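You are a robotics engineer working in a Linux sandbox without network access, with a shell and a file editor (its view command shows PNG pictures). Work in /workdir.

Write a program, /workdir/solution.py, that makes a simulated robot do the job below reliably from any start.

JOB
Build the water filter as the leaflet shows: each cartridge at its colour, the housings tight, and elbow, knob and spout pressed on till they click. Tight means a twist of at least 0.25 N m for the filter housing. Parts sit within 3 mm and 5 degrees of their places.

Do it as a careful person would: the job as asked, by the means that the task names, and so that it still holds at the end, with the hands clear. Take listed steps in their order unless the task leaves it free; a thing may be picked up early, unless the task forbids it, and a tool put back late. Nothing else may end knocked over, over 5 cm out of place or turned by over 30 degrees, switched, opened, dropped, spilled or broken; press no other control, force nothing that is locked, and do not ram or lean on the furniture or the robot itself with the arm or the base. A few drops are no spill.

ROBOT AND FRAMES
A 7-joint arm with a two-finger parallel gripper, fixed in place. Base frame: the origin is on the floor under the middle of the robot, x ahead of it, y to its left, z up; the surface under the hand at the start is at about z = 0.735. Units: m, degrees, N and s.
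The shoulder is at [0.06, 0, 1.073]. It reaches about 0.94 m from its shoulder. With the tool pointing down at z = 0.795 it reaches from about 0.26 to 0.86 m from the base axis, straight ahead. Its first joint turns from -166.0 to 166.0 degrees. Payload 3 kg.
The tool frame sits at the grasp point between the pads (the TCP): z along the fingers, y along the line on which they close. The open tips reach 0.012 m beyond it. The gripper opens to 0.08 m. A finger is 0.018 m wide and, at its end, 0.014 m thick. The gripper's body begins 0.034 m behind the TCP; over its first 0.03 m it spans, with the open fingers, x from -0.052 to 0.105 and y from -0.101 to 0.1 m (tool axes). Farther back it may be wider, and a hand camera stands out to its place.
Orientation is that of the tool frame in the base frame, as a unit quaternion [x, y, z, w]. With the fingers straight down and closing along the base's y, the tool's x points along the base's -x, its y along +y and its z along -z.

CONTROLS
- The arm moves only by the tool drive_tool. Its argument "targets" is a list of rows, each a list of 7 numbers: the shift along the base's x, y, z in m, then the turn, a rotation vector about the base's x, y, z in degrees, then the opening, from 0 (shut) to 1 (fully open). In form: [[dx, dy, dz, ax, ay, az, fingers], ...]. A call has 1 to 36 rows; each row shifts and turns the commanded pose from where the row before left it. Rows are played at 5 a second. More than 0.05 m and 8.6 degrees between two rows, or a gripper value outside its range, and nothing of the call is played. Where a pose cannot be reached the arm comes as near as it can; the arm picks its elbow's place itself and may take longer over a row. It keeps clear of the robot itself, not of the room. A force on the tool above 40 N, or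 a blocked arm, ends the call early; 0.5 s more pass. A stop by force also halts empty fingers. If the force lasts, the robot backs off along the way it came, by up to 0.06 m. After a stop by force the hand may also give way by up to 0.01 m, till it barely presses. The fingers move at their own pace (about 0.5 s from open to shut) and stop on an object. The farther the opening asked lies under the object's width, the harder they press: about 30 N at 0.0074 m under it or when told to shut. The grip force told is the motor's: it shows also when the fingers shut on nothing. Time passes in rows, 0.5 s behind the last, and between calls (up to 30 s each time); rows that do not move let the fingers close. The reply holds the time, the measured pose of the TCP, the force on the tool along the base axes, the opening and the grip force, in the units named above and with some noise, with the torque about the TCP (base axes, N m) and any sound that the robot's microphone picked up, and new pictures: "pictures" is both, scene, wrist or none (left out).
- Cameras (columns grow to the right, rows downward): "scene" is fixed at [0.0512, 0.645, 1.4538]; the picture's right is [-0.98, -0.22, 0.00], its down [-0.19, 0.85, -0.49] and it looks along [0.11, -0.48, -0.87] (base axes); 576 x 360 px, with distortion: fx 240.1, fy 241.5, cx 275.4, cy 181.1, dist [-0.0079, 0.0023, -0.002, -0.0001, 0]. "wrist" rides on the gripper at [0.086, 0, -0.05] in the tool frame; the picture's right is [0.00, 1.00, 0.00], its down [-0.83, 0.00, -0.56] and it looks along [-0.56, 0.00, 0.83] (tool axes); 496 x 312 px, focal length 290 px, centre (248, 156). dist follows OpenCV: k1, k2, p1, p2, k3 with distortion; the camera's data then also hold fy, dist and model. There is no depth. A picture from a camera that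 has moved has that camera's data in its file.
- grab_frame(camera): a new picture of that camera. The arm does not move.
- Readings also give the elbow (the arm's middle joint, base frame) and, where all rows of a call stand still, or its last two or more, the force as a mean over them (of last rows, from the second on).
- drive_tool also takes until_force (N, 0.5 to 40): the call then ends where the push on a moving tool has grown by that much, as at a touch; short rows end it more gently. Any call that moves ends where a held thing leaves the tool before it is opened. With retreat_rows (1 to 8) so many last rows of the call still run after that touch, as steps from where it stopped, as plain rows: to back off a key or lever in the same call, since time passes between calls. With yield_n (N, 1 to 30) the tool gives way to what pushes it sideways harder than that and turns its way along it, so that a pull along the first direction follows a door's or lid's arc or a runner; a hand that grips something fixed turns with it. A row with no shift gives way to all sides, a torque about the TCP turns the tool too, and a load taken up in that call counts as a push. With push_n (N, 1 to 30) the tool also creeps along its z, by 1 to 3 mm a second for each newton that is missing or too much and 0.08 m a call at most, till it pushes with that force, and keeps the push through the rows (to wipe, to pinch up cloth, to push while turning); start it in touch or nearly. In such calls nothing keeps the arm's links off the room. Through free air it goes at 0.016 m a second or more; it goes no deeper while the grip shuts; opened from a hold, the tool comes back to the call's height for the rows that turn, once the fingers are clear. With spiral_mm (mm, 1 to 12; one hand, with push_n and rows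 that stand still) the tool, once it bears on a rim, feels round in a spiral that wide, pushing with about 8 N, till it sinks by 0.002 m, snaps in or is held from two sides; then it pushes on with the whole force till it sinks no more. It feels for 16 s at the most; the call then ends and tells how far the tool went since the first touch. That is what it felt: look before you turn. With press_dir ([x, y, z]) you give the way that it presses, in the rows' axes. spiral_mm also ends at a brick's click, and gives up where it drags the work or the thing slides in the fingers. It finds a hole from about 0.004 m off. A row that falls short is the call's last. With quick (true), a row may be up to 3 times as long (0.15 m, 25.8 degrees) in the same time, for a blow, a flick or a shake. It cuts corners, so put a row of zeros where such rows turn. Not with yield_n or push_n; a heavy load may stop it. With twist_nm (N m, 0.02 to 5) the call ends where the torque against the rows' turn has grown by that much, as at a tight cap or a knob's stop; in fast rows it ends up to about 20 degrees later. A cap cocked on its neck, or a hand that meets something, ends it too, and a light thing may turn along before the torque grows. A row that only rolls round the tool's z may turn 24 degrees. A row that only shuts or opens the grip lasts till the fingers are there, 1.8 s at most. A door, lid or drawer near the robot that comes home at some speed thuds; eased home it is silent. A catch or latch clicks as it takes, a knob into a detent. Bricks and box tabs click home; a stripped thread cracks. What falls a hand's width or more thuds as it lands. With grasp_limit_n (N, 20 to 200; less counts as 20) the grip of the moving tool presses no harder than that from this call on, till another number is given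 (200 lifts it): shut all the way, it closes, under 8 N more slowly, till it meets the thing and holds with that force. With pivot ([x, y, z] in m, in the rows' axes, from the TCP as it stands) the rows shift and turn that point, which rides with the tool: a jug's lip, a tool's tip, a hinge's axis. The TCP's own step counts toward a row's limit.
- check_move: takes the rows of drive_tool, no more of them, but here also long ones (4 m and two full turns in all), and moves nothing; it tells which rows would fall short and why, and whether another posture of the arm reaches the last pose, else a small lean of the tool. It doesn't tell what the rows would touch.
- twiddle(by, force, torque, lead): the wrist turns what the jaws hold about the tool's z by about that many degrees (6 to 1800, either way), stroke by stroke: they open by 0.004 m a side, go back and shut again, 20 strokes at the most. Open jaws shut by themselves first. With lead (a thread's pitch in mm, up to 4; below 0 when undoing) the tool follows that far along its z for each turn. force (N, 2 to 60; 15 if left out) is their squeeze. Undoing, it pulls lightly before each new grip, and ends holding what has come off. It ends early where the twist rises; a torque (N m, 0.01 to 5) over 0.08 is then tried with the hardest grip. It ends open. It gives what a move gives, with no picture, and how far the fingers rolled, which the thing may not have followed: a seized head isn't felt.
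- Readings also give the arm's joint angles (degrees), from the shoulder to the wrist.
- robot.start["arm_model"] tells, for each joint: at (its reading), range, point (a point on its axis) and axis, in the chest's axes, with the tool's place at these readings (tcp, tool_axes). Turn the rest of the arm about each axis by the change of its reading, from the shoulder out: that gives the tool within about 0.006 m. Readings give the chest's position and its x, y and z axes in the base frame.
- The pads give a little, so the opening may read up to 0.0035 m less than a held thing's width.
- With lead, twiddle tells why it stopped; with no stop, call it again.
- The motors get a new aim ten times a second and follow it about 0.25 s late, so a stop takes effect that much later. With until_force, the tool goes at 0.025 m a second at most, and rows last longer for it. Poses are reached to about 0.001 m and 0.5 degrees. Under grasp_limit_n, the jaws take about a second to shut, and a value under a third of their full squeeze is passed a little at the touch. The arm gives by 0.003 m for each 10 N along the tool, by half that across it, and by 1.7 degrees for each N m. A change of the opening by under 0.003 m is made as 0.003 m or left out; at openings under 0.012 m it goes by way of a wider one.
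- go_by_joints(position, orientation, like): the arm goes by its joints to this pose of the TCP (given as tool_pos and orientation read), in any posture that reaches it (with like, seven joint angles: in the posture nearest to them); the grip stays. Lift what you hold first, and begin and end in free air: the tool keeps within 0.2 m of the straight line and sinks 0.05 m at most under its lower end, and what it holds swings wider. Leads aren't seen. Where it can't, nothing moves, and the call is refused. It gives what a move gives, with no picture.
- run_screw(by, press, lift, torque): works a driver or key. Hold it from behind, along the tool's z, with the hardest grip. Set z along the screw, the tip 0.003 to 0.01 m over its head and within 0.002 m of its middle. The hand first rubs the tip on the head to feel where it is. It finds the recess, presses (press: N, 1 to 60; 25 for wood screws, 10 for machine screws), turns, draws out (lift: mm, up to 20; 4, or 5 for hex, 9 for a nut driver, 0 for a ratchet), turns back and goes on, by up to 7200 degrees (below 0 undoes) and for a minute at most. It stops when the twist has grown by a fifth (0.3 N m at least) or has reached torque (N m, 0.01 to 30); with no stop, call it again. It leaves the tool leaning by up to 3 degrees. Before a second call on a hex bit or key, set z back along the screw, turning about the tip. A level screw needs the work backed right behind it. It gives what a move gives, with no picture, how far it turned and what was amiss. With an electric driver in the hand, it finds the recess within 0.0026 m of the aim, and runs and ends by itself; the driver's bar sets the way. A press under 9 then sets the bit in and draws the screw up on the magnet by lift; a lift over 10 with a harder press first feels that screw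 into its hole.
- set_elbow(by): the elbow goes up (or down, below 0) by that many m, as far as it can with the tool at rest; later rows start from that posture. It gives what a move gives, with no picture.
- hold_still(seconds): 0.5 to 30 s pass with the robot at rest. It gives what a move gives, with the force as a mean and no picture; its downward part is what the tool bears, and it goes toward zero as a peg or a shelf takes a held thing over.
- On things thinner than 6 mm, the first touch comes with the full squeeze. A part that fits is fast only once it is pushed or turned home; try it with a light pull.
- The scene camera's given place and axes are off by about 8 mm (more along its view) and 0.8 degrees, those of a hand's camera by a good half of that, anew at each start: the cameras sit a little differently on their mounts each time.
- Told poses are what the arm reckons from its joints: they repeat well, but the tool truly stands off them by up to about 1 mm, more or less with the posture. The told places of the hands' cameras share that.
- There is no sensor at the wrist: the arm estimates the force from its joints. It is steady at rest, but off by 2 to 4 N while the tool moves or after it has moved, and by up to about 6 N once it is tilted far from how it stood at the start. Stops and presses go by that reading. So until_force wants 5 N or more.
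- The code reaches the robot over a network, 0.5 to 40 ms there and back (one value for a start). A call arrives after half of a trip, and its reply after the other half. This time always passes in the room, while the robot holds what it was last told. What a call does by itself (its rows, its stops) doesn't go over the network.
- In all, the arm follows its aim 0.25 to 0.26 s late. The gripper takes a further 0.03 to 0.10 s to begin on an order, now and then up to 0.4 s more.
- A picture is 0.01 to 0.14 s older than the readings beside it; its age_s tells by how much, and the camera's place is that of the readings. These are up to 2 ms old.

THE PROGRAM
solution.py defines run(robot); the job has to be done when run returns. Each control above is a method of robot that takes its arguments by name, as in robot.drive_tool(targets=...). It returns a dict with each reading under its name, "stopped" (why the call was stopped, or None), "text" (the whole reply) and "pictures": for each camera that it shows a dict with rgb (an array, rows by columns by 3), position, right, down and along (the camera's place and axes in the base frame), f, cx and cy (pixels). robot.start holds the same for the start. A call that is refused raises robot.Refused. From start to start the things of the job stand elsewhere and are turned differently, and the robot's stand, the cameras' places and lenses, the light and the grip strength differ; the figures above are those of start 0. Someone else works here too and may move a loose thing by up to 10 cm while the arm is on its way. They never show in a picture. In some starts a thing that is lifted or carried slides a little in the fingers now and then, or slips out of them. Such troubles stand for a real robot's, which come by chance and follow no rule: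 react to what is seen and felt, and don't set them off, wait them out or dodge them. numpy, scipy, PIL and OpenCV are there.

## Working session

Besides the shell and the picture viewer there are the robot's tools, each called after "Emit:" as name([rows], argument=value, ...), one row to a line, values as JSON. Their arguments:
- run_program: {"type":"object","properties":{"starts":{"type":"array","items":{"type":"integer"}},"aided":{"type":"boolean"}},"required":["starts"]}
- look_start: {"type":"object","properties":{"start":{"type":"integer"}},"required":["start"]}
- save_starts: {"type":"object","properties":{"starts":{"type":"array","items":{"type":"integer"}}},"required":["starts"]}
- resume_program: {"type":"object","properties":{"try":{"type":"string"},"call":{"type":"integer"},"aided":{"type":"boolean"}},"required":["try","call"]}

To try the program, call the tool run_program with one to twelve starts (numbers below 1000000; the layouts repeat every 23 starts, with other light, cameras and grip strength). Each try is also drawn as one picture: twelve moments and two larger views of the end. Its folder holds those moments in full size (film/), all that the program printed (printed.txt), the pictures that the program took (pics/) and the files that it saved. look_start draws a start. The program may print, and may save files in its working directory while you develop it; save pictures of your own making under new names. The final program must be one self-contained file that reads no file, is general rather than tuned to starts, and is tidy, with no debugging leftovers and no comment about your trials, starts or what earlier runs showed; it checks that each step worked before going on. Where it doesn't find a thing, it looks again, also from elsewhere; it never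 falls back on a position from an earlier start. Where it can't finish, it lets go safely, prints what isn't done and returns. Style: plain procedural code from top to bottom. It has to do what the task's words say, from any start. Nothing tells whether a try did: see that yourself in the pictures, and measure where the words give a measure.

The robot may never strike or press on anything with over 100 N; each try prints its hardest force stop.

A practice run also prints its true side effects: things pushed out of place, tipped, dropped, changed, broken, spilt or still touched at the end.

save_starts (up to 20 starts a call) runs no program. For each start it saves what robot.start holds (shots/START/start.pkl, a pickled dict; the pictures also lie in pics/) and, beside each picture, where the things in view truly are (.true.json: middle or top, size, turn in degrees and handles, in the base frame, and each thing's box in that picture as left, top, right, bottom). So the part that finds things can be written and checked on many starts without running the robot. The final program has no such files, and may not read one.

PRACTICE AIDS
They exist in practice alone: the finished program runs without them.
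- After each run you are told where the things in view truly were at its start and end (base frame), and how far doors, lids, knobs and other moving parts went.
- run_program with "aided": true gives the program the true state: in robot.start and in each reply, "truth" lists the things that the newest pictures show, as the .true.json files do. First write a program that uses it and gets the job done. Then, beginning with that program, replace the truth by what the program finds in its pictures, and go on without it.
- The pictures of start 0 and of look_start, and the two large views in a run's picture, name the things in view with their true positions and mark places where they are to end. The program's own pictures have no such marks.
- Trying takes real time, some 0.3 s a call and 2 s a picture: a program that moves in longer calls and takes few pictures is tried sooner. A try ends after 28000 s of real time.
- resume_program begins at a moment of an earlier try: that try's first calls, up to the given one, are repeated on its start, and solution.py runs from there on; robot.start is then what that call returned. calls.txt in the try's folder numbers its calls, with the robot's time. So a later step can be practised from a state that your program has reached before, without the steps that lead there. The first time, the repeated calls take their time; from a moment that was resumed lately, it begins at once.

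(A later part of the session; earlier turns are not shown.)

```bash
cd /workdir && cat src/10_frames.py src/20_parts.py src/30_arm.py
```

```text
"""Builds the water filter: seals, cartridges, housings, elbow, knob and spout, in that order.

Lengths are in millimetres and angles in degrees. A pose is a 4 x 4 matrix in the robot's base
frame; a part's own frame sits in the middle of its foot, with z along its axis.
"""
from functools import partial

import cv2
import numpy as np
from scipy.ndimage import maximum_filter1d
from scipy.spatial.transform import Rotation

# ---------------------------------------------------------------------------- poses

UP = np.array([0.0, 0.0, 1.0])
DOWN = np.diag([-1.0, 1.0, -1.0, 1.0])


def unit(v):
    return v / (np.linalg.norm(v, axis=-1, keepdims=True) + 1e-12)


def wrap(angle):
    return (angle + 180) % 360 - 180


def shift(x=0.0, y=0.0, z=0.0):
    offset = np.stack(np.broadcast_arrays(x, y, z), -1)
    pose = np.tile(np.eye(4), offset.shape[:-1] + (1, 1))
    pose[..., :3, 3] = offset
    return pose


def turn(x=0.0, y=0.0, z=0.0):
    vector = np.stack(np.broadcast_arrays(x, y, z), -1).astype(float)
    pose = np.tile(np.eye(4), vector.shape[:-1] + (1, 1))
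    matrices = Rotation.from_rotvec(vector.reshape(-1, 3), degrees=True).as_matrix()
    pose[..., :3, :3] = matrices.reshape(vector.shape[:-1] + (3, 3))
    return pose


def inverse(pose):
    return np.linalg.inv(pose)


def carry(pose, points):
    """Points given in the frame of a pose (or of many poses), in the frame outside it."""
    points = np.asarray(points, float)
    if points.ndim == 1:
        return pose[..., :3, :3] @ points + pose[..., :3, 3]
    return points @ np.swapaxes(pose[..., :3, :3], -1, -2) + pose[..., None, :3, 3]


def heading(vector):
    return np.degrees(np.arctan2(vector[..., 1], vector[..., 0]))


def angle_between(a, b):
    return np.degrees(np.arccos(np.clip(np.sum(unit(a) * unit(b), -1), -1, 1)))


def step_between(a, b):
    """Shift and rotation vector, along the base's axes, that lead from one pose to another."""
    rotation = Rotation.from_matrix(b[:3, :3] @ a[:3, :3].T)
    return b[:3, 3] - a[:3, 3], rotation.as_rotvec(degrees=True)


def grid(*axes):
    return [values.ravel() for values in np.meshgrid(*axes, indexing='ij')]


SPINS = turn(z=np.arange(0, 360, 7.5))

# ---------------------------------------------------------------------------- the things

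TABLE = 735.0
BOARD = 747.0
SLAB = 34.0
BOSS_TOP = 52.0
BOSSES = (-90.0, 0.0, 90.0)
RAIL_TOP = 12.0


def tube(start, end, radius, colour, bore=0.0, edges='sides foot top'):
    """A cylinder; edges names those of its outlines that show well in a picture."""
    start, end = np.array(start, float), np.array(end, float)
    swing = unit(np.cross(UP, end - start)) * angle_between(UP, end - start)
    return {'pose': shift(*(start + end) / 2) @ turn(*swing), 'half': (radius, np.linalg.norm(end - start) / 2),
            'bore': bore, 'colour': colour, 'edges': edges}


def post(x, y, low, high, radius, colour, **details):
    return tube((x, y, low), (x, y, high), radius, colour, **details)


def block(middle, half, colour, rounding=0.0):
    return {'pose': shift(*middle), 'half': half, 'rounding': rounding, 'colour': colour, 'edges': 'outline'}


def spout_shape():
    arc = [(0, -35 + 35 * np.cos(a), 130 + 35 * np.sin(a)) for a in np.radians(np.arange(0, 180, 20))]
    line = [(0, 0, 38)] + arc + [(0, -70, 130), (0, -70, 111)]
    return [post(0, 0, 0, 30, 12.5, 'chrome', edges='sides foot')] + [
        tube(a, b, 5, 'chrome', edges='sides') for a, b in zip(line, line[1:])]


SHAPES = {
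    'board': [block((0, 0, -6), (360, 165, 6), 'walnut')],
    'leaflet': [dict(block((0, 0, 0), (225, 6, 156), 'print'), pose=shift(0, 255, 120) @ turn(x=-30))],
    'base': [block((0, 0, 17), (185, 50, 17), 'white', rounding=5),
             post(-157, 0, SLAB, 46.5, 6.1, 'blue'),
             post(157, -27, SLAB, 44, 3.7, 'brass'),
             post(157, 24, SLAB, 50, 5, 'chrome', edges=''),
             *[post(x, 0, SLAB, BOSS_TOP, 21, 'white', edges='') for x in BOSSES],
             *[post(x, 0, BOSS_TOP, 72, 5.7, 'white', edges='') for x in BOSSES]],
    'rest': [block((0, 0, 6), (125, 16, 6), 'white')],
    'stand': [block((0, 0, 6), (45, 45, 6), 'pine'), post(0, 0, 12, 31, 4, 'pine', edges='')],
    'seal': [post(0, 0, 0.3, 5.7, 28.3, 'black', bore=22.6, edges='foot top bore')],
    'sediment': [post(0, 0, 0, 97.5, 17.3, 'white', bore=7.5, edges='sides foot top bore')],
    'carbon': [post(0, 0, 0, 97.5, 17.3, 'black', bore=7.5)],
    'mineral': [post(0, 0, 0, 97.5, 17.3, 'orange', bore=7.5, edges='sides foot top bore')],
    'housing': [post(0, 0, 0, 19.3, 28.8, 'blue', bore=23),
                post(0, 0, 19.3, 112, 26.8, 'clear', edges='sides'),
                post(0, 0, 112, 121, 22, 'clear', edges='')],
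    'elbow': [post(0, 0, 0.4, 31.2, 12.9, 'grey'),
              tube((-20.2, 0, 23.6), (-12, 0, 23.6), 6.5, 'grey', edges='sides'),
              tube((-23.9, 0, 23.6), (-20.2, 0, 23.6), 7, 'blue')],
    'knob': [post(0, 0, 0.6, 16.1, 13.5, 'blue')],
    'spout': spout_shape(),
}
CHANNEL = [block((0, 0, 2), (125, 12, 2), 'white')] + [block((0, y, 6), (125, 3, 6), 'white') for y in (-15, 15)]
CARTRIDGES = ('sediment', 'carbon', 'mineral')
LENGTHS = {'seal': 6, 'housing': 121, 'elbow': 31, 'knob': 19, 'spout': 170, **dict.fromkeys(CARTRIDGES, 97.5)}
CORE_HEIGHTS = {'base': 30, 'rest': 6, 'stand': 10, 'housing': 28, 'knob': 10, 'elbow': 13, 'spout': 9, 'seal': 3}


def new_thing(kind, pose):
    return {'kind': kind, 'shape': SHAPES[kind], 'pose': pose, 'score': 0.0, 'misses': [], 'failures': 0, 'fast': False}


def solids_of(things):
    return [dict(piece, pose=thing['pose'] @ piece['pose']) for thing in things for piece in thing['shape']]


def things_but(job, *left_out):
    return [thing for thing in job['things'] if all(thing is not other for other in left_out)]


def middle_of(thing):
    return carry(thing['pose'], UP * LENGTHS.get(thing['kind'], SLAB) / 2)


def obstacles(job, *left_out):
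    table = block((700, 0, TABLE - 100), (3000, 3000, 100), 'pine')
    things = things_but(job, job['held'], *left_out)
    return [table] + solids_of([dict(thing, shape=CHANNEL) if thing['kind'] == 'rest' else thing for thing in things])


# ---------------------------------------------------------------------------- the arm

SHOULDER = np.array([60.0, 0.0, 1073.0])
UPPER_ARM, FOREARM, WRIST_OFFSET, TOOL_LENGTH = 326.6, 392.8, 88.0, 207.0
CAMERA_PITCH = 55.75
CAMERA_MOUNT = shift(86, 0, -50) @ turn(y=CAMERA_PITCH - 90) @ turn(z=90)


def posture(tools):
    """Wrist, elbow, spare reach and the three wrist angles of the arm with its elbow up."""
    along = tools[..., :3, 2]
    flange = tools[..., :3, 3] - TOOL_LENGTH * along
    wrist = flange
    for _ in range(5):
        line = wrist - SHOULDER
        length = np.linalg.norm(line, axis=-1, keepdims=True)
        line = line / length
        above = unit(UP - line[..., 2:] * line)
        dip = np.arccos(np.clip((length ** 2 + FOREARM ** 2 - UPPER_ARM ** 2) / (2 * length * FOREARM), -1, 1))
        elbow = wrist - FOREARM * (np.cos(dip) * line - np.sin(dip) * above)
        dip = np.maximum(dip, 0.1) + np.radians(12.1)
        forward = np.cos(dip) * line - np.sin(dip) * above
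        side = unit(forward - np.sum(forward * along, -1, keepdims=True) * along)
        wrist = flange - WRIST_OFFSET * side
    under = -np.sin(dip) * line - np.cos(dip) * above
    roll = np.degrees(np.arctan2(np.sum(tools[..., :3, 1] * side, -1), -np.sum(tools[..., :3, 0] * side, -1)))
    return {'wrist': wrist, 'elbow': elbow,
            'spare': UPPER_ARM + FOREARM - np.linalg.norm(wrist - SHOULDER, axis=-1),
            'swing': angle_between(along - np.sum(along * forward, -1, keepdims=True) * forward, under),
            'bend': angle_between(forward, along),
            'roll': wrap(roll + 45) - 45}


def strain(tools):
    """Zero for an easy posture, rising to one at the limits of the arm and above one beyond them."""
    arm = posture(tools)
    limits = [(45 - arm['spare']) / 40, (arm['spare'] - 370) / 60, (arm['swing'] - 60) / 45,
              (45 - arm['bend']) / 27, (arm['bend'] - 125) / 25, (np.abs(arm['roll'] + 45) - 100) / 57]
    return np.maximum(np.max(limits, 0), 0)


def polar(tool):
    """A tool pose as bearing, radius, height, yaw and the two parts of its tilt."""
    offset = tool[:3, 3] - SHOULDER
    bearing = heading(offset)
    local = turn(z=-bearing) @ tool @ DOWN
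    tilt = unit(np.cross(UP, local[:3, 2])) * angle_between(UP, local[:3, 2])
    yaw = heading((turn(*-tilt) @ local)[:3, 0])
    roll = posture(tool)['roll']
    return np.array([bearing, np.hypot(*offset[:2]), tool[2, 3], wrap(yaw + roll) - roll, tilt[0], tilt[1]])


def from_polar(values):
    bearing, radius, height, yaw, tilt_x, tilt_y = np.asarray(values).T
    return shift(SHOULDER[0]) @ turn(z=bearing) @ shift(radius, 0, height) @ turn(tilt_x, tilt_y) @ turn(z=yaw) @ DOWN


def drawn_in(values):
    """Tool poses for rows of polar values, drawn towards the robot where the arm is too short."""
    values = np.array(values)
    for _ in range(4):
        values[:, 1] -= np.maximum(4 - posture(from_polar(values))['spare'], 0)
    return from_polar(values)


def box_points(xs, ys, zs):
    """Points on the faces of a box, given the values to sample along each axis."""
    points = np.stack(grid(xs, ys, zs), 1)
    return points[((points == points.min(0)) | (points == points.max(0))).any(1)]


def finger_points(opening):
    outline = [(0, 12), (7, 12), (14, 12), (0, 3), (15, 3), (0, -8), (17, -8), (21, -20), (27, -33)]
    return np.array([(x, side * (opening / 2 + y), z) for x in (-9, -3, 3, 9) for side in (-1, 1) for y, z in outline])


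def body_points():
    across = np.linspace(-102, 102, 17)
    palm = [(x, y, z) for x, z in ((0, -34), (11, -34), (-11, -34), (21, -35), (-21, -35)) for y in across]
    shell = box_points((-1, 0, 1), across[::2], (-50, -68, -86, -105))
    shell[:, 0] *= 23 + 9 * (1 - np.abs(shell[:, 1]) / 102)
    plug = box_points((-52, -38), (-19, -6, 6, 19), (-45, -62, -80, -100))
    camera = [(x, y, z) for x, z in ((45, -56), (58, -60), (72, -62), (86, -57), (99, -50), (104, -58), (110, -66),
                                     (100, -80), (88, -95)) for y in (-16, -5, 5, 16)]
    angle, depth = grid(np.radians(np.arange(0, 360, 30)), (-125, -150, -180, -215, -250))
    flange = np.stack([58 * np.cos(angle), 58 * np.sin(angle), depth], 1)
    return np.vstack([palm, shell, plug, camera, flange])


BODY_POINTS = body_points()


def gaps(points, solids):
    """Distance from each point to the nearest solid, negative inside one."""
    flat = points.reshape(-1, 3).astype(np.float32)
    nearest = np.full(len(flat), 1000.0, np.float32)
    for solid in solids:
        pose, half = solid['pose'], solid['half']
        local = np.abs((flat - pose[:3, 3].astype(np.float32)) @ pose[:3, :3].astype(np.float32))
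        if len(half) == 2:
            out = [np.hypot(local[:, 0], local[:, 1]) - half[0], local[:, 2] - half[1]]
        else:
            out = [local[:, k] - half[k] for k in range(3)]
        distance = np.sqrt(sum(np.maximum(v, 0) ** 2 for v in out)) + np.minimum(np.maximum.reduce(out), 0)
        np.minimum(nearest, distance, out=nearest, casting='unsafe')
    return nearest.reshape(points.shape[:-1])


def clearance(tools, solids, points):
    """For each tool pose, the least gap that the given points of the hand and the arm leave to the solids."""
    arm = posture(tools)
    links = arm['wrist'][:, None] + np.linspace(0, 1, 6)[:, None] * (arm['elbow'] - arm['wrist'])[:, None]
    middle = tools[:, :3, 3].mean(0)
    spread = np.linalg.norm(tools[:, :3, 3] - middle, axis=1).max() + 320
    near = [solid for solid in solids if gaps(middle, [solid]) < spread]
    return np.minimum(gaps(carry(tools, points), near).min(1), gaps(links, solids).min(1) - 75)
```

```bash
cd /workdir && cat src/40_motion.py src/50_pictures.py
```

```text
# ---------------------------------------------------------------------------- moving


def tool_pose(job):
    pose = shift(*(1000 * np.array(job['reply']['tool_pos'])))
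    pose[:3, :3] = Rotation.from_quat(job['reply']['orientation']).as_matrix()
    return pose


def separation(poses, pose):
    """How far poses lie from another, with a degree counting as two millimetres."""
    turns = Rotation.from_matrix(poses[..., :3, :3] @ pose[:3, :3].T).magnitude()
    return np.hypot(np.linalg.norm(poses[..., :3, 3] - pose[:3, 3], axis=-1), 2 * np.degrees(turns))


def follow_aim(job, steps):
    """Keeps count of the commanded pose, from which the next rows will start."""
    aims, stopped, tool = job['aim'][None], job['reply']['stopped'], tool_pose(job)
    for move, rotation in steps:
        shares = np.linspace(0.05, 1, 20)[:, None]
        row = turn(*(shares * rotation).T) @ aims[-1]
        row[:, :3, 3] = aims[-1, :3, 3] + shares * move
        aims = np.vstack([aims, row])
    job['aim'] = aims[np.argmin(separation(aims, tool)) if stopped else -1]
    if separation(job['aim'], tool) > 5 or 'measured' in (stopped or ''):
        job['aim'] = tool


def drive(job, steps, **options):
    """Plays steps of (shift, turn) with the present opening; tells why the arm stopped early, if it did."""
    for batch in [steps[first:first + 36] for first in range(0, len(steps), 36)]:
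        rows = [[*map(float, move / 1000), *map(float, rotation), job['opening'] / 80] for move, rotation in batch]
        job['reply'] = job['robot'].drive_tool(targets=rows, **options)
        job['sounds'] += str(job['reply'].get('heard') or '')
        follow_aim(job, batch)
        if job['held']:
            job['held']['pose'] = tool_pose(job) @ job['grip']
        if job['reply']['stopped']:
            break
    return job['reply']['stopped']


def pause(job, rows=1, **options):
    return drive(job, [(np.zeros(3), np.zeros(3))] * rows, **options)


def set_opening(job, opening):
    """Moves the fingers and tells how far apart they have come to rest."""
    job['opening'] = float(np.clip(opening, 0, 80))
    pause(job)
    return 1000 * job['reply']['gripper_width']


def shut(job):
    """Shuts the fingers, once more if a jolt halts them, and tells how far apart they have come to rest."""
    for _ in range(3):
        width = set_opening(job, 0)
        if not job['reply']['stopped']:
            break
    return width


def trust_readings(job, share):
    """In free air, draws the count of the commanded pose a share of the way to the measured one."""
    move, rotation = step_between(job['aim'], tool_pose(job))
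    place = job['aim'][:3, 3] + share * move
    job['aim'] = turn(*share * rotation) @ job['aim']
    job['aim'][:3, 3] = place


def move_straight(job, goal, pace=30.0, **options):
    move, rotation = step_between(job['aim'], goal)
    count = int(max(np.ceil(np.linalg.norm(move) / pace), np.ceil(np.linalg.norm(rotation) / 7), 1))
    stopped = drive(job, [(move / count, rotation / count)] * count, **options)
    trust_readings(job, 0 if stopped else 0.4)
    return stopped


def rise(job, height, **options):
    return move_straight(job, shift(z=height) @ job['aim'], 12, **options)


def polar_lengths(corners):
    """Lengths of the legs between rows of polar values, with turns counted as lengths too."""
    return np.abs(np.diff(corners, axis=0) / [np.degrees(1 / corners[:, 1].max()), 1, 1, 0.3, 0.25, 0.25]).max(1)


def route(job, goal):
    """Tool poses that lead to a goal over everything in between, with a held part kept low; None if there is no room."""
    solids, points = obstacles(job), hand_points(job)
    ends = np.array([polar(job['aim']), polar(goal)])
    line = np.linspace(*ends, int(polar_lengths(ends * [1, 1, 0, 1, 1, 1])[0] / 12) + 2)
    line[1:-1, 2] = ends[:, 2].min() if job['held'] else ends[:, 2].max()
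    plan, spare = carry(from_polar(line), points[::7])[..., :2], clearance(from_polar(ends), solids, points) - 2
    wanted = np.minimum(*[spare[end] + 0.3 * np.linalg.norm(plan - plan[end], axis=2).max(1) for end in (0, -1)])
    for _ in range(24):
        tight = clearance(drawn_in(line), solids, points) < np.minimum(wanted, 22)
        if not tight[1:-1].any():
            break
        line[1:-1, 2] += 15 * tight[1:-1] * (line[1:-1, 2] < 1180)
        line[:, 2] = np.minimum(np.maximum.accumulate(line[:, 2]), np.maximum.accumulate(line[::-1, 2])[::-1])
    line[:, 2] = maximum_filter1d(line[:, 2], 3)
    corners = np.vstack([ends[0], line, ends[1]])
    marks = np.r_[0, np.cumsum(polar_lengths(corners) + 1e-6)]
    samples = np.linspace(0, marks[-1], int(marks[-1] / 5) + 2)
    path = drawn_in(np.stack([np.interp(samples, marks, column) for column in corners.T], 1))
    path[[0, -1]] = job['aim'], goal
    return path if clearance(path, solids, points).min() >= min(*spare, 3) else None


def steps_along(path, pace):
    """Cuts a path into rows that start and end gently."""
    moves = np.linalg.norm(np.diff(path[:, :3, 3], axis=0), axis=1)
    turns = Rotation.from_matrix(path[1:, :3, :3] @ path[:-1, :3, :3].transpose(0, 2, 1)).magnitude()
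    marks = np.r_[0, np.cumsum(np.maximum(moves / pace, np.degrees(turns) / 6) + 1e-9)]
    sizes = np.r_[0.5, np.ones(int(marks[-1])), 0.5]
    picks = np.searchsorted(marks, np.cumsum(sizes)[:-1] / sizes.sum() * marks[-1])
    poses = path[np.r_[0, picks, len(path) - 1]]
    return [step_between(a, b) for a, b in zip(poses, poses[1:])]


def hand_points(job):
    """Points, in the tool's frame, on the hand and on what it holds."""
    points = [BODY_POINTS, finger_points(1000 * job['reply']['gripper_width'])]
    if job['held']:
        points += [carry(job['grip'], skin(piece, 0)) for piece in job['held']['shape']]
    return np.vstack(points)


def lost_hold(job):
    """Whether the part that was held has left the fingers."""
    return bool(job['held']) and 1000 * job['reply']['gripper_width'] < 0.35 * job['width']


def travel(job, goal):
    """Takes the tool and what it holds to a pose in free air; tells whether it got there."""
    for _ in range(3):
        path = route(job, goal)
        if path is None:
            print('!! travel: no route', SPY.n)  # DEBUG
            return False
        stopped = drive(job, steps_along(path, 24 if job['held'] else 38))
        if lost_hold(job):
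            return False
        if 'force' in (stopped or ''):
            print('!! travel: bumped', SPY.n, stopped[:70])  # DEBUG
            rise(job, 25, until_force=15)
            return False
        arrived = separation(tool_pose(job), goal) < 3
        trust_readings(job, 0.75 if arrived else 1)
        if arrived and not stopped:
            return True
    return separation(tool_pose(job), goal) < 5

# ---------------------------------------------------------------------------- pictures


FINGER_EDGES = np.array([[(9, side * 49.1, z), (0, 0, 1)] for side in (-1, 1) for z in range(-4, 8)] +
                        [[(9, side * y, 9), (0, 1, 0)] for side in (-1, 1) for y in np.arange(41, 47, 0.5)],
                        float).transpose(1, 0, 2)


def read_picture(reply):
    """The wrist picture of a reply, the tool's pose, and a mask of the pixels that the fingers leave free."""
    picture = reply['pictures']['wrist']
    axes = np.eye(4)
    axes[:3, :3] = Rotation.from_matrix(np.array([picture[axis] for axis in ('right', 'down', 'along')]).T).as_matrix()
    tool = axes @ inverse(CAMERA_MOUNT)
    tool[:3, 3] = 1000 * np.array(reply['tool_pos'])
    rgb = np.asarray(picture['rgb'], np.float32) / 255
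    view = {'rgb': rgb, 'tool': tool, 'focal': picture['f'], 'centre': np.array([picture['cx'], picture['cy']]) - 0.5,
            'free': np.ones(rgb.shape[:2], np.float32)}
    for side in (-1, 1):
        corners = box_points((-12, 12), side * (500 * reply['gripper_width'] + np.array([-5, 24])), (-20, 14))
        paint(view['free'], project(view, CAMERA_MOUNT, corners), 0)
    return view


def paint(image, pixels, value):
    cv2.fillConvexPoly(image, cv2.convexHull(np.round(np.clip(pixels, -2e4, 2e4)).astype(np.int32)), value)


def camera_of(job, view):
    return view['tool'] @ job['mount']


def project(view, camera, points):
    local = (points - camera[:3, 3]) @ camera[:3, :3]
    return local[..., :2] / np.maximum(local[..., 2:], 1.0) * view['focal'] + view['centre']


def sample(image, pixels):
    """Values of an image between its pixels; zero outside it."""
    flat = pixels.reshape(-1, 2)
    rows = np.resize(flat, (len(flat) // 1000 + 1, 1000, 2)).astype(np.float32)
    values = cv2.remap(image, rows, None, cv2.INTER_LINEAR).reshape((-1,) + image.shape[2:])
    return values[:len(flat)].reshape(pixels.shape[:-1] + image.shape[2:])


def slab_span(origin, directions, half):
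    directions = np.where(np.abs(directions) < 1e-9, 1e-9, directions)
    a, b = (-half - origin) / directions, (half - origin) / directions
    return np.minimum(a, b), np.maximum(a, b)


def round_span(origin, directions, radius):
    a, b = np.sum(directions ** 2, 1) + 1e-12, directions @ origin
    square = b * b - a * (origin @ origin - radius ** 2)
    root = np.sqrt(np.maximum(square, 0))
    return np.where(square > 0, (-b - root) / a, np.inf), np.where(square > 0, (-b + root) / a, -np.inf)


def hidden(eye, points, solids, swell):
    """Which points lie behind one of the solids, each taken larger by swell."""
    behind = np.zeros(len(points), bool)
    for solid in solids:
        origin = (eye - solid['pose'][:3, 3]) @ solid['pose'][:3, :3]
        directions = (points - eye) @ solid['pose'][:3, :3]
        half = np.array(solid['half']) + swell - solid.get('rounding', 0) / 3
        if len(half) == 3:
            enter, leave = slab_span(origin, directions, half)
            enter, leave = enter.max(1), leave.min(1)
        else:
            enter, leave = slab_span(origin[2], directions[:, 2], half[1])
            first, last = round_span(origin[:2], directions[:, :2], half[0])
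            enter, leave = np.maximum(enter, first), np.minimum(leave, last)
            if solid['bore']:
                first, last = round_span(origin[:2], directions[:, :2], solid['bore'] - swell)
                enter = np.where((first <= enter) & (last > enter), last, enter)
        behind |= (enter < leave) & (enter < 1) & (leave > 0)
    return behind


def outline(solid, eye):
    """Points on the edges that a solid shows to an eye, and the way in which each edge runs."""
    eye = carry(inverse(solid['pose']), eye)
    points, runs = [np.zeros((0, 3))], [np.zeros((0, 3))]
    if len(solid['half']) == 3:
        rounding, axes = solid['rounding'], np.eye(3)
        half = np.array(solid['half']) - rounding
        for k, a, b in zip(*grid(range(3), (-1, 1), (-1, 1))):
            faces = np.array([a * axes[k - 1], b * axes[k - 2]])
            corner = faces.sum(0) * half
            if half[k] > 8 and np.prod(faces @ (eye - corner) - rounding) < 0:
                out = unit(np.cross(axes[k], eye - corner))
                along = np.linspace(-0.92, 0.92, int(half[k] / 5) + 2)[:, None] * half[k] * axes[k]
                points.append(corner + rounding * out * np.sign(out @ faces.sum(0)) + along)
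                runs.append(np.tile(axes[k], (len(along), 1)))
    else:
        radius, half = solid['half']
        if 'sides' in solid['edges'] and np.hypot(*eye[:2]) > 1.5 * radius:
            heights = np.linspace(-0.8, 0.8, int(half / 2) + 2) * half
            for sign in (-1, 1):
                angle = np.arctan2(eye[1], eye[0]) + sign * np.arccos(radius / np.hypot(*eye[:2]))
                points.append([radius * np.cos(angle), radius * np.sin(angle), 0] + heights[:, None] * UP)
                runs.append(np.tile(UP, (len(heights), 1)))
        for name, height in (('foot', -half), ('top', half)):
            for rim in (radius, solid['bore'])[:1 + ('bore' in solid['edges'])] * (name in solid['edges']):
                angle = np.linspace(0, 2 * np.pi, int(rim) + 14, endpoint=False)
                points.append(np.c_[rim * np.cos(angle), rim * np.sin(angle), np.full(len(angle), height)])
                runs.append(np.c_[-np.sin(angle), np.cos(angle), 0 * angle])
    return carry(solid['pose'], np.vstack(points)), np.vstack(runs) @ solid['pose'][:3, :3].T


def visible_outline(thing, others, view, camera):
    own = solids_of([thing])
    points, runs = map(np.vstack, zip(*[outline(solid, camera[:3, 3]) for solid in own]))
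    pixels = project(view, camera, points)
    inside = (np.abs(pixels - view['centre']) < view['centre'] - 4).all(1) & (sample(view['free'], pixels) > 0.99)
    points, runs = points[inside], runs[inside]
    if len(points):
        covers = [solid for solid in others if gaps(points[0] + np.linspace(0, 1, 8)[:, None] * (camera[:3, 3] - points[0]),
                                                    [solid]).min() < np.ptp(points, axis=0).sum() + 40]
        clear = ~hidden(camera[:3, 3], points, own, -0.3) & ~hidden(camera[:3, 3], points, covers, 1.0)
        points, runs = points[clear], runs[clear]
    return points, runs


def find_edges(view, camera, points, runs, window):
    """Offset in pixels from each model edge to the picture's edge near it, its weight, and its gradient in space."""
    pixels = project(view, camera, points)
    normals = unit(project(view, camera, points + 0.1 * runs) - pixels)[:, ::-1] * [1, -1]
    offsets = np.arange(-window - 1, window + 1.01, 0.25)
    profile = sample(view['rgb'], pixels[:, None] + offsets[:, None] * normals[:, None])
    slope = np.linalg.norm(profile[:, 6:] - profile[:, :-6], axis=2)
    offsets = offsets[3:-3]
    peaks = (slope[:, 1:-1] >= slope[:, :-2]) & (slope[:, 1:-1] >= slope[:, 2:])
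    best = np.argmax(peaks * slope[:, 1:-1] * np.exp(-0.5 * (offsets[1:-1] / window) ** 2), 1) + 1
    rows = np.arange(len(points))
    strength = slope[rows, best] * peaks[rows, best - 1]
    crest = np.maximum(slope - 0.7 * slope[rows, best, None], 0) * (np.abs(offsets - offsets[best, None]) < 1.1) + 1e-9
    local = (points - camera[:3, 3]) @ camera[:3, :3]
    gradient = np.c_[normals, -np.sum(normals * local[:, :2], 1) / local[:, 2]] * view['focal'] / local[:, 2:]
    return crest @ offsets / crest.sum(1), np.clip((strength - 0.025) / 0.08, 0, 1), gradient @ camera[:3, :3].T


def leverage(frame, points, gradient):
    """How far edges move in the picture for a shift along, and a turn about, each axis of a frame."""
    turning = np.radians(np.cross(points - frame[:3, 3], gradient))
    return np.c_[gradient @ frame[:3, :3], turning @ frame[:3, :3]]


def nudge(values):
    return shift(*values[:3]) @ turn(*values[3:])


def fit(job, views, things, leeway, windows=(5, 3, 2, 1.5, 1.5), frames=None, fingers=None):
    """Moves things till their outlines lie on the pictures' edges.

    leeway tells how far each is expected to shift along and turn about the axes of its frame.
    Given a picture of the open fingers, it also moves the camera on its mount.
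    Returns for each thing the share of its visible outline that has found an edge.
    """
    frames = frames or [shift(*solids_of([thing])[0]['pose'][:3, 3]) for thing in things]
    starts, mount = [thing['pose'] for thing in things], job['mount']
    mount_leeway = [1e-4] * 6 if fingers is None else [5, 5, 5, 0.6, 0.6, 0.6]
    stiffness = 1 / np.r_[np.tile(leeway, len(things)), mount_leeway] ** 2
    values = np.zeros(len(stiffness))
    for window in windows:
        blocks, owners = [], []
        for index, thing in enumerate(things):
            others = solids_of([other for other in things_but(job, thing, job['held']) if other['kind'] != 'board'])
            for view in views:
                camera = camera_of(job, view)
                points, runs = visible_outline(thing, others, view, camera)
                if len(points) > 5:
                    offset, weight, gradient = find_edges(view, camera, points, runs, window)
                    rows = np.zeros((len(points), len(values)))
                    rows[:, 6 * index:6 * index + 6] = leverage(frames[index] @ shift(*values[6 * index:][:3]), points, gradient)
                    rows[:, -6:] = -leverage(camera, points, gradient)
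                    blocks.append(np.c_[rows, offset, weight])
                    owners += [index] * len(points)
        if not blocks:
            return [0.0] * len(things)
        if fingers is not None and window <= 5:
            offset, weight, gradient = find_edges(fingers, job['mount'], *FINGER_EDGES, window)
            blocks.append(np.c_[np.zeros((len(offset), len(values) - 6)), -leverage(job['mount'], FINGER_EDGES[0], gradient),
                                offset, 4 * weight])
            owners += [-1] * len(offset)
        table = np.vstack(blocks)
        rows, offset, weight = table[:, :-2], table[:, -2], table[:, -1]
        step = np.zeros(len(values))
        for _ in range(8):
            trust = weight / (1 + ((offset - rows @ step) / (window / 3)) ** 2)
            step = np.linalg.solve(rows.T * trust @ rows + np.diag(stiffness), rows.T @ (trust * offset) - stiffness * values)
        values += step
        job['mount'] = mount @ nudge(values[-6:])
        for index, thing in enumerate(things):
            thing['pose'] = frames[index] @ nudge(values[6 * index:][:6]) @ inverse(frames[index]) @ starts[index]
    found = (np.abs(offset - rows @ step) < 0.9) & (weight > 0.2)
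    return [found[np.array(owners) == index].sum() / max(owners.count(index), 20) for index in range(len(things))]
```

```bash
cd /workdir && cat src/60_finding.py src/65_looking.py
```

```text
# ---------------------------------------------------------------------------- finding things


def ramp(values, zero, one):
    return np.clip((values - zero) / (one - zero), 0, 1).astype(np.float32)


def measure_light(job, views):
    """Takes the colour of white and the warmth of the wood from the pictures."""
    pixels = np.vstack([view['rgb'][::3, ::3][view['free'][::3, ::3] > 0] for view in views])
    darkest = pixels.min(1)
    white = np.median(pixels[darkest >= np.percentile(darkest, 95)], 0)
    job['balance'] = (white.mean() / white).astype(np.float32)
    pixels = pixels * job['balance'] + 0.03
    warmth = np.log(pixels[:, 0] / pixels[:, 2])
    job['warmth'] = np.median(warmth[warmth > 0.3])


def colour_maps(job, view):
    """For each colour, how well each pixel of a picture matches it."""
    if 'colours' not in view:
        red, green, blue = cv2.split(cv2.GaussianBlur(view['rgb'], (0, 0), 0.7) * job['balance'] + np.float32(0.03))
        warmth, light = np.log(red / blue) / job['warmth'], (red + green + blue) / 3
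        yellow = (green - blue) / np.maximum(red - blue, 0.02)
        neutral = ramp(warmth, 0.5, 0.25) * ramp(warmth, -0.9, -0.55)
        wood = ramp(warmth, 0.15, 0.35)
        busy = np.hypot(*[cv2.Sobel(np.log(light), cv2.CV_32F, k, 1 - k) / 8 for k in (0, 1)])
        view['colours'] = {
            'white': neutral * ramp(light, 0.35, 0.55), 'grey': neutral * ramp(light, 0.18, 0.3),
            'black': ramp(warmth, 0.7, 0.4) * ramp(warmth, -1.2, -0.8) * ramp(light, 0.38, 0.26),
            'clear': ramp(warmth, 0.5, 0.25), 'blue': ramp(warmth, -0.45, -0.9),
            'orange': ramp(warmth, 1.3, 1.6) * ramp(red - blue, 0.2, 0.35),
            'pine': wood * ramp(yellow, 0.45, 0.53), 'walnut': wood * ramp(yellow, 0.53, 0.45),
            'chrome': ramp(cv2.GaussianBlur(busy, (0, 0), 1.2), 0.025, 0.09)}
    return view['colours']


def silhouette(job, view, solid, swell):
    """Mask of the pixels that a solid, taken larger by swell, covers in a picture."""
    camera, mask = camera_of(job, view), np.zeros_like(view['free'])
    half = np.array(solid['half']) + swell
    if len(half) == 3:
        corners = box_points(*[np.linspace(-h, h, 5) for h in half])
    else:
        angle, height = grid(np.radians(np.arange(0, 360, 30)), (-half[1], half[1]))
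        corners = np.c_[half[0] * np.cos(angle), half[0] * np.sin(angle), height]
    corners = carry(solid['pose'], corners)
    ahead = (corners - camera[:3, 3]) @ camera[:3, 2] > 5
    if ahead.any():
        paint(mask, project(view, camera, corners[ahead]), 1)
    return mask


def unexplained(job, view, known):
    """Mask of the pixels that neither the fingers nor the known things account for."""
    mask = view['free'].copy()
    for solid in solids_of([thing for thing in known if thing['kind'] != 'board']):
        plain = solid['colour'] in ('white', 'black', 'blue', 'orange', 'pine')
        mask *= 1 - silhouette(job, view, solid, 3) * (colour_maps(job, view)[solid['colour']] if plain else 1)
    return mask


def belief(job, views, masks, colour, points):
    """How far the pictures agree that there is this colour at the points."""
    total, seen = 0.1, 0.5
    for view, mask in zip(views, masks):
        pair = sample(cv2.merge([colour_maps(job, view)[colour] * mask, mask]), project(view, camera_of(job, view), points))
        total, seen = total + pair[..., 0], seen + pair[..., 1]
    return total / seen


def skin(piece, swell):
    """Points on the walls of a piece that is taken larger or smaller by swell."""
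    if len(piece['half']) == 3:
        x, y, z = piece['half']
        points = box_points(np.linspace(-1, 1, 9) * (x + swell), np.linspace(-1, 1, 7) * (y + swell), (-1, 0, 1))
        return carry(piece['pose'], points[points[:, 2] == 0] + UP * z / 2)
    radius, half = piece['half']
    if piece['bore'] > 0.7 * radius and half < 5:
        rings = [(radius + swell, 0), (piece['bore'] - swell, 0)] if swell > 0 else [((radius + piece['bore']) / 2, 0)]
    else:
        ends = max(half + min(swell, 0), 0)
        rings = [(max(radius + swell, 0), z) for z in np.linspace(-ends, ends, int(half / 12) + 2)]
        rings += [(radius / 2, side * (half + swell)) for side in (-1, 1) if swell > 0]
    angle = np.linspace(0, 2 * np.pi, 4 + 2 * int(radius / 6), endpoint=False)
    return carry(piece['pose'], np.vstack([np.c_[r * np.cos(angle), r * np.sin(angle), z + 0 * angle] for r, z in rings]))


def probes(kind, margin):
    """For each colour of a thing: points that should show it, and points around it that should not."""
    shape, found = SHAPES[kind], []
    for colour in dict.fromkeys(piece['colour'] for piece in shape):
        pieces = [piece for piece in shape if piece['colour'] == colour]
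        if colour != 'brass' and (colour != 'chrome' or kind == 'spout'):
            inner = np.vstack([skin(piece, -0.7 * margin) for piece in pieces])
            outer = np.vstack([skin(piece, margin) for piece in pieces])
            outer = outer[gaps(outer, shape if colour == 'clear' else pieces) > 0.8 * margin]
            found.append((colour, inner, outer, 1.0 if len(inner) > 25 or len(shape) == 1 else 0.4))
    return found


def likeness(job, views, masks, kind, poses, margin, quick=False):
    """How much each pose looks like a thing of this kind, from zero to one."""
    scores, weights = [], []
    for colour, inner, outer, weight in probes(kind, margin):
        if quick:
            inner, outer = inner[::len(inner) // 5 + 1], outer[::len(outer) // 5 + 1]
        scores.append(belief(job, views, masks, colour, carry(poses, inner)).mean(1) -
                      0.7 * belief(job, views, masks, colour, carry(poses, outer)).mean(1))
        weights.append(weight)
    return np.average(scores, 0, weights)


def ground_height(job, places):
    """Height of what a thing at each of the places would rest on."""
    height = np.full(len(places), TABLE)
    for thing in job['things']:
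        if thing['kind'] in ('board', 'rest', 'base', 'stand'):
            slab = solids_of([thing])[0]
            local = (places[:, :2] - slab['pose'][:2, 3]) @ slab['pose'][:2, :2]
            over = (np.abs(local) < slab['half'][:2]).all(1)
            height[over] = np.maximum(height[over], slab['pose'][2, 3] + slab['half'][2])
    return height


def resting_ways(kind):
    """The ways in which a thing can rest, likeliest first, each as poses on level ground around the origin."""
    yaws = turn(z=np.arange(0, 360, 10))
    if kind not in LENGTHS:
        return [turn(z=np.arange(0, 360, 4))]
    if kind == 'seal':
        leaning = yaws[::2, None] @ turn(y=[-12, -21, -35, -50, -65, -80]) @ shift(SHAPES[kind][0]['half'][0])
        return [shift(z=[0]), shift(z=[BOSS_TOP - SLAB]), leaning.reshape(-1, 4, 4)]
    if kind == 'spout':
        return [yaws @ shift(z=9) @ turn(y=90) @ turn(z=spin) @ shift(0, 0, -85) for spin in (0, 180)]
    radius, length = SHAPES[kind][0]['half'][0], LENGTHS[kind]
    lying = yaws @ shift(z=radius) @ turn(y=90) @ shift(z=-length / 2)
    if kind == 'elbow':
        return [yaws, *[lying @ turn(z=spin) for spin in (-92, 92, 0)], yaws @ shift(z=length) @ turn(x=180)]
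    return [yaws[:1], lying[:18] if kind in CARTRIDGES else lying]


def upright(thing):
    return abs(thing['pose'][2, 2]) > np.cos(np.radians(2))


def refit(job, views, thing, windows=(4, 3, 2, 1.5)):
    """Fits a thing's pose to the pictures and tells how well its outline matches."""
    level = upright(thing) and thing['kind'] != 'spout'
    height = 0.3 if thing['kind'] in LENGTHS else 0.01
    return fit(job, views, [thing], [4, 4, height, 0.01, 0.01, 5] if level else [4, 4, 4, 4, 4, 6], windows)[0]


def polish(thing, merit, spread, frame, count=150):
    """Tries ever smaller changes of a thing's pose, along the axes of a frame, and keeps those of most merit."""
    random = np.random.default_rng(0)
    for scale in (1, 0.7, 0.5, 0.3, 0.15):
        changes = np.vstack([np.zeros(6), scale * random.normal(size=(count, 6)) * spread])
        poses = frame @ shift(*changes[:, :3].T) @ turn(*changes[:, 3:].T) @ inverse(frame) @ thing['pose']
        thing['pose'] = poses[np.argmax(merit(poses))]


def edge_merit(job, views, thing):
    """A measure, for poses near a held thing's own, of how much of its outline lies on edges in all the pictures."""
    view, camera = views[-1], camera_of(job, views[-1])
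    points, runs = visible_outline(thing, [], view, camera)
    normals = unit(project(view, camera, points + 0.1 * runs) - project(view, camera, points))[:, ::-1] * [1, -1]
    points = carry(inverse(thing['pose']), points)
    smooth = [cv2.GaussianBlur(other['rgb'], (0, 0), 1.5) for other in views]
    slopes = [[cv2.Sobel(rgb, cv2.CV_32F, 1 - k, k) / 8 * view['free'][..., None] for k in (0, 1)] for rgb in smooth]

    def merit(poses):
        pixels = project(view, camera, carry(poses, points))
        across = [sum(sample(slope[k], pixels) * normals[:, k, None] for k in (0, 1)) for slope in slopes]
        return np.tanh(np.linalg.norm(across, axis=-1).min(0) / 0.05).sum(1) / max(len(points), 20)
    return merit


def promising(job, views, masks, kind, ways, places):
    """Those of the places at which the pictures show a thing's colour."""
    if kind == 'board':
        return places
    flat_ring = kind == 'seal' and len(ways) == 1
    core = carry(ways[0], skin(SHAPES[kind][0], -5)) if flat_ring else [(0, 0, CORE_HEIGHTS.get(kind, 16))]
    hint = belief(job, views, masks, SHAPES[kind][kind == 'housing']['colour'], places[:, None] + core).mean(1)
    return places[np.argsort(-hint)[:np.clip(np.sum(hint > 0.5), 50, 1500)]]


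def search(job, views, kind, centre, radius):
    """The likeliest thing of a kind within a radius that isn't known yet, with a score up to one."""
    masks = [unexplained(job, view, things_but(job, job['held'])) for view in views]
    margin = {'board': 14, 'base': 10}.get(kind, 5)
    span = np.arange(-radius, radius, 0.8 * margin)
    places = np.stack(grid(centre[0] + span, centre[1] + span, [0]), 1)
    places = places[(np.hypot(*(places - centre)[:, :2].T) < radius) & (np.hypot(*(places - SHOULDER)[:, :2].T) < 1100)]
    places[:, 2] = BOARD if kind in ('board', 'base') else ground_height(job, places)
    if kind == 'stand' and (places[:, 2] > TABLE).any():
        places = places[places[:, 2] > TABLE]
    found = []
    for ways in resting_ways(kind):
        poses = (shift(*promising(job, views, masks, kind, ways, places).T)[:, None] @ ways).reshape(-1, 4, 4)
        poses = poses[np.argsort(-likeness(job, views, masks, kind, poses, margin, quick=True))[:800]]
        thing = new_thing(kind, poses[np.argmax(likeness(job, views, masks, kind, poses, margin))])
        spread = [margin / 2, margin / 2, 0, 0, 0, 3] if upright(thing) else [2, 2, 2, 3, 3, 4]
        polish(thing, partial(likeness, job, views, masks, kind, margin=margin), spread, shift(*solids_of([thing])[0]['pose'][:3, 3]))
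        edges = refit(job, views, thing, (margin, 0.7 * margin, 3, 2, 1.5))
        thing['score'] = edges * likeness(job, views, masks, kind, thing['pose'][None], margin)[0]
        found.append(thing)
    return max(found, key=lambda thing: thing['score'] + 0.03 * (thing is found[0]))


def search_spout(job, views, stand):
    """The spout as it sits on its stand."""
    masks = [unexplained(job, view, things_but(job, stand)) for view in views]
    yaw, lean = grid(np.arange(0, 360, 4), (0, 3, 6))
    poses = stand['pose'] @ shift(z=13.5) @ turn(z=yaw) @ turn(x=lean)
    thing = new_thing('spout', poses[np.argmax(likeness(job, views, masks, 'spout', poses, 6))])
    polish(thing, partial(likeness, job, views, masks, 'spout', margin=6), [0.3, 0.3, 0, 1.2, 1.2, 3], stand['pose'] @ shift(z=22))
    edges = fit(job, views, [thing], [0.5, 0.5, 0.8, 2, 2, 3], (4, 3, 2, 1.5))[0]
    thing['score'] = edges * likeness(job, views, masks, 'spout', thing['pose'][None], 6)[0]
    return thing


# ---------------------------------------------------------------------------- looking

GOOD_SCORE = 0.27
SURVEY_VIEWS = ((-330, -60, -45, 60, 400), (-330, -60, 45, 60, 400), (-100, -80, 90, 70, 380), (-60, -60, 0, 80, 350),
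                (0, -40, -60, 55, 330), (100, -80, -75, 70, 380), (340, -80, -45, 60, 400), (340, -80, 45, 60, 400),
                (100, -60, 30, 45, 380))


def take_picture(job):
    pause(job, pictures='wrist')
    return read_picture(job['reply'])


def past_held(job, view):
    """A picture with the held part blanked out."""
    masks = [1 - silhouette(job, view, solid, 4) for solid in solids_of([job['held']] if job['held'] else [])]
    return dict(view, free=np.prod([view['free']] + masks, 0))


def viewpoints(target, distance):
    """Tool poses within easy reach that aim the camera at a target, with the yaw, pitch and distance of each."""
    yaw, pitch, scale = grid(np.arange(-90, 181, 15), np.arange(35, 91, 5), (0.85, 1, 1.15, 1.3))
    tools = turn(z=heading(target - SHOULDER) + yaw) @ turn(y=pitch - CAMERA_PITCH) @ DOWN
    cameras = tools @ CAMERA_MOUNT
    tools[:, :3, 3] = target - distance * scale[:, None] * cameras[:, :3, 2] - cameras[:, :3, 3]
    easy = strain(tools) < 0.8
    return tools[easy], yaw[easy], pitch[easy], scale[easy]


def look_from_above(job, target, yaw, pitch, distance):
    """A list with one picture of a place, taken from well above everything; empty if the arm can't get there."""
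    tools, yaws, pitches, scales = viewpoints(target, distance)
    costs = np.abs(yaws - yaw) / 30 + np.abs(pitches - pitch) / 15 + 3 * np.abs(scales - 1)
    for tool in [tools[k] for k in np.argsort(costs) if tools[k, 2, 3] > 970][:2]:
        if travel(job, tool):
            return [past_held(job, take_picture(job))]
    return []


def observe(job, thing, distance, count, target=None):
    """Pictures of a thing, or of one place on it, from several sides on which nothing hides it."""
    target = middle_of(thing) if target is None else target
    tools, _, pitches, scales = viewpoints(target, distance)
    if len(tools):
        free = clearance(tools, obstacles(job), hand_points(job)) > 30
        tools, pitches, scales = tools[free], pitches[free], scales[free]
    eyes = (tools @ CAMERA_MOUNT)[:, :3, 3]
    marks = target + np.array([(0, 0, 0), (12, 0, 5), (-12, 0, 5), (0, 12, 5), (0, -12, 5)])
    rays = marks[:, None] + np.linspace(0.06, 0.8, 16)[:, None] * (eyes[:, None] - marks)[:, :, None]
    costs = 5 * (gaps(rays, obstacles(job, thing)).min(2) < 2).mean(1) + np.abs(pitches - 50) / 40 + 2 * scales + strain(tools)
    views = []
    for _ in range(count + 2):
        if len(views) < count and len(tools):
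            here = tool_pose(job)
            best = np.argmin(costs + np.abs(posture(tools)['roll'] - posture(here)['roll']) / 200)
            costs += 3 * ramp(angle_between(eyes - target, eyes[best] - target), 60, 0)
            if travel(job, tools[best]):
                views.append(past_held(job, take_picture(job)))
    return views


def first_of(job, kind):
    return next(thing for thing in job['things'] if thing['kind'] == kind)


def facing_away(pose):
    """A pose, turned round if need be so that its y leads away from the robot."""
    return pose @ turn(z=180) if carry(inverse(pose), SHOULDER)[1] > 0 else pose


def survey(job):
    """Finds the base, sets the camera's place on the hand right by it, and then finds everything else."""
    for bearings in ((-40, 10, 60), (35, -15, -65)):
        targets = [carry(shift(SHOULDER[0]) @ turn(z=bearing), (680, 0, TABLE)) for bearing in bearings]
        views = [view for target in targets for view in look_from_above(job, target, 0, 60, 580)]
        if not views:
            continue
        measure_light(job, views)
        base = search(job, views, 'base', np.array([500, 100, 0]), 700)
        for x, y, *view in SURVEY_VIEWS:
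            views += look_from_above(job, carry(facing_away(base['pose']), (x, y, 0)), *view)
        measure_light(job, views)
        base = search(job, views, 'base', base['pose'][:3, 3], 130)
        fingers = dict(views[0], rgb=np.median([view['rgb'] for view in views], 0).astype(np.float32))
        if fit(job, views, [base], [10, 10, 5, 0.02, 0.02, 3], (12, 9, 7, 5, 3, 2, 1.5), fingers=fingers)[0] > 0.5:
            break
        job['mount'] = CAMERA_MOUNT
    else:
        return False
    job.update(base=base, things=[base], survey=views)
    board = search(job, views, 'board', base['pose'][:3, 3], 130)
    board['pose'] = facing_away(board['pose'])
    job['things'] += [board, new_thing('leaflet', board['pose'])]
    for kind in ('stand', 'rest', *['seal'] * 3, *['housing'] * 3, 'carbon', 'mineral', 'sediment', 'knob', 'elbow'):
        job['things'].append(search(job, views, kind, base['pose'][:3, 3], 620))
    job['things'].append(search_spout(job, views, first_of(job, 'stand')))
    sharp = [thing for thing in job['things'] if thing['kind'] in ('seal', 'knob', *CARTRIDGES)
             and upright(thing) and thing['score'] > GOOD_SCORE]
    fit(job, views, [base] + sharp, [4, 4, 0.3, 0.01, 0.01, 3], (3, 2, 1.5), fingers=fingers)
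    for thing in job['things']:
        if thing['kind'] in LENGTHS and thing['score'] < 0.2:
            locate(job, thing)
    return True


def rate(job, views, thing):
    """How well a thing, where it is thought to be, matches the pictures."""
    masks = [unexplained(job, view, things_but(job, thing, job['held'])) for view in views]
    edges = fit(job, views, [thing], [0.01] * 6, (1.5,))[0]
    return edges * likeness(job, views, masks, thing['kind'], thing['pose'][None], 5)[0]


def find_again(job, views, thing, radius):
    """Updates a thing's pose and score from new pictures, if they show it within a radius of its last place."""
    others = dict(job, things=things_but(job, thing))
    kept = dict(thing)
    edges = refit(others, views, kept, (6, 4, 3, 2, 1.5))
    kept['score'] = rate(others, views, kept) + 0.15 * ramp(edges, 0.65, 0.8)
    options = [search(others, views, thing['kind'], middle_of(thing), radius), kept]
    if thing['kind'] == 'spout':
        options.append(search_spout(others, views, first_of(job, 'stand')))
    if thing['kind'] == 'base' and angle_between(options[0]['pose'][:3, 0], thing['pose'][:3, 0]) > 90:
        options[0]['pose'] = options[0]['pose'] @ turn(z=180)
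    best = max(options, key=lambda option: option['score'])
    print('   find_again', thing['kind'], radius, [round(float(o['score']), 2) for o in options], 'moved', middle_of(best) - middle_of(thing))  # DEBUG
    if best['score'] < GOOD_SCORE * (0.6 if thing['kind'] == 'spout' else 1):
        return False
    thing.update(pose=best['pose'], score=best['score'])
    return True


def locate(job, thing):
    """Looks closely at a thing; where it isn't found, looks around it and then over the whole table."""
    distance = {'housing': 270, 'spout': 300, 'base': 380, **dict.fromkeys(CARTRIDGES, 250)}.get(thing['kind'], 200)
    support = {'seal': 'rest', 'spout': 'stand'}.get(thing['kind'])
    for wide in (0, 1, 2, None):
        before, views = middle_of(thing), observe(job, thing, distance, 3)
        if find_again(job, views, thing, 60):
            if support:
                refit(job, views, first_of(job, support))
            if np.linalg.norm(middle_of(thing) - before) < 45:
                return True
        elif wide is not None:
            around = np.r_[before[:2], BOARD]
            if wide == 0:
                places = [(around, yaw, 65, 430) for yaw in (-60, 0, 60)]
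            else:
                places = [(carry(facing_away(job['base']['pose']), (x, y - 70 * wide + 70, 0)), yaw * (3 - 2 * wide), pitch, far + 60)
                          for x, y, yaw, pitch, far in SURVEY_VIEWS]
            views = [view for place in places for view in look_from_above(job, *place)]
            if support:
                find_again(job, views, first_of(job, support), 130)
            find_again(job, views, thing, (220, 700, 900)[wide])
    return False
```

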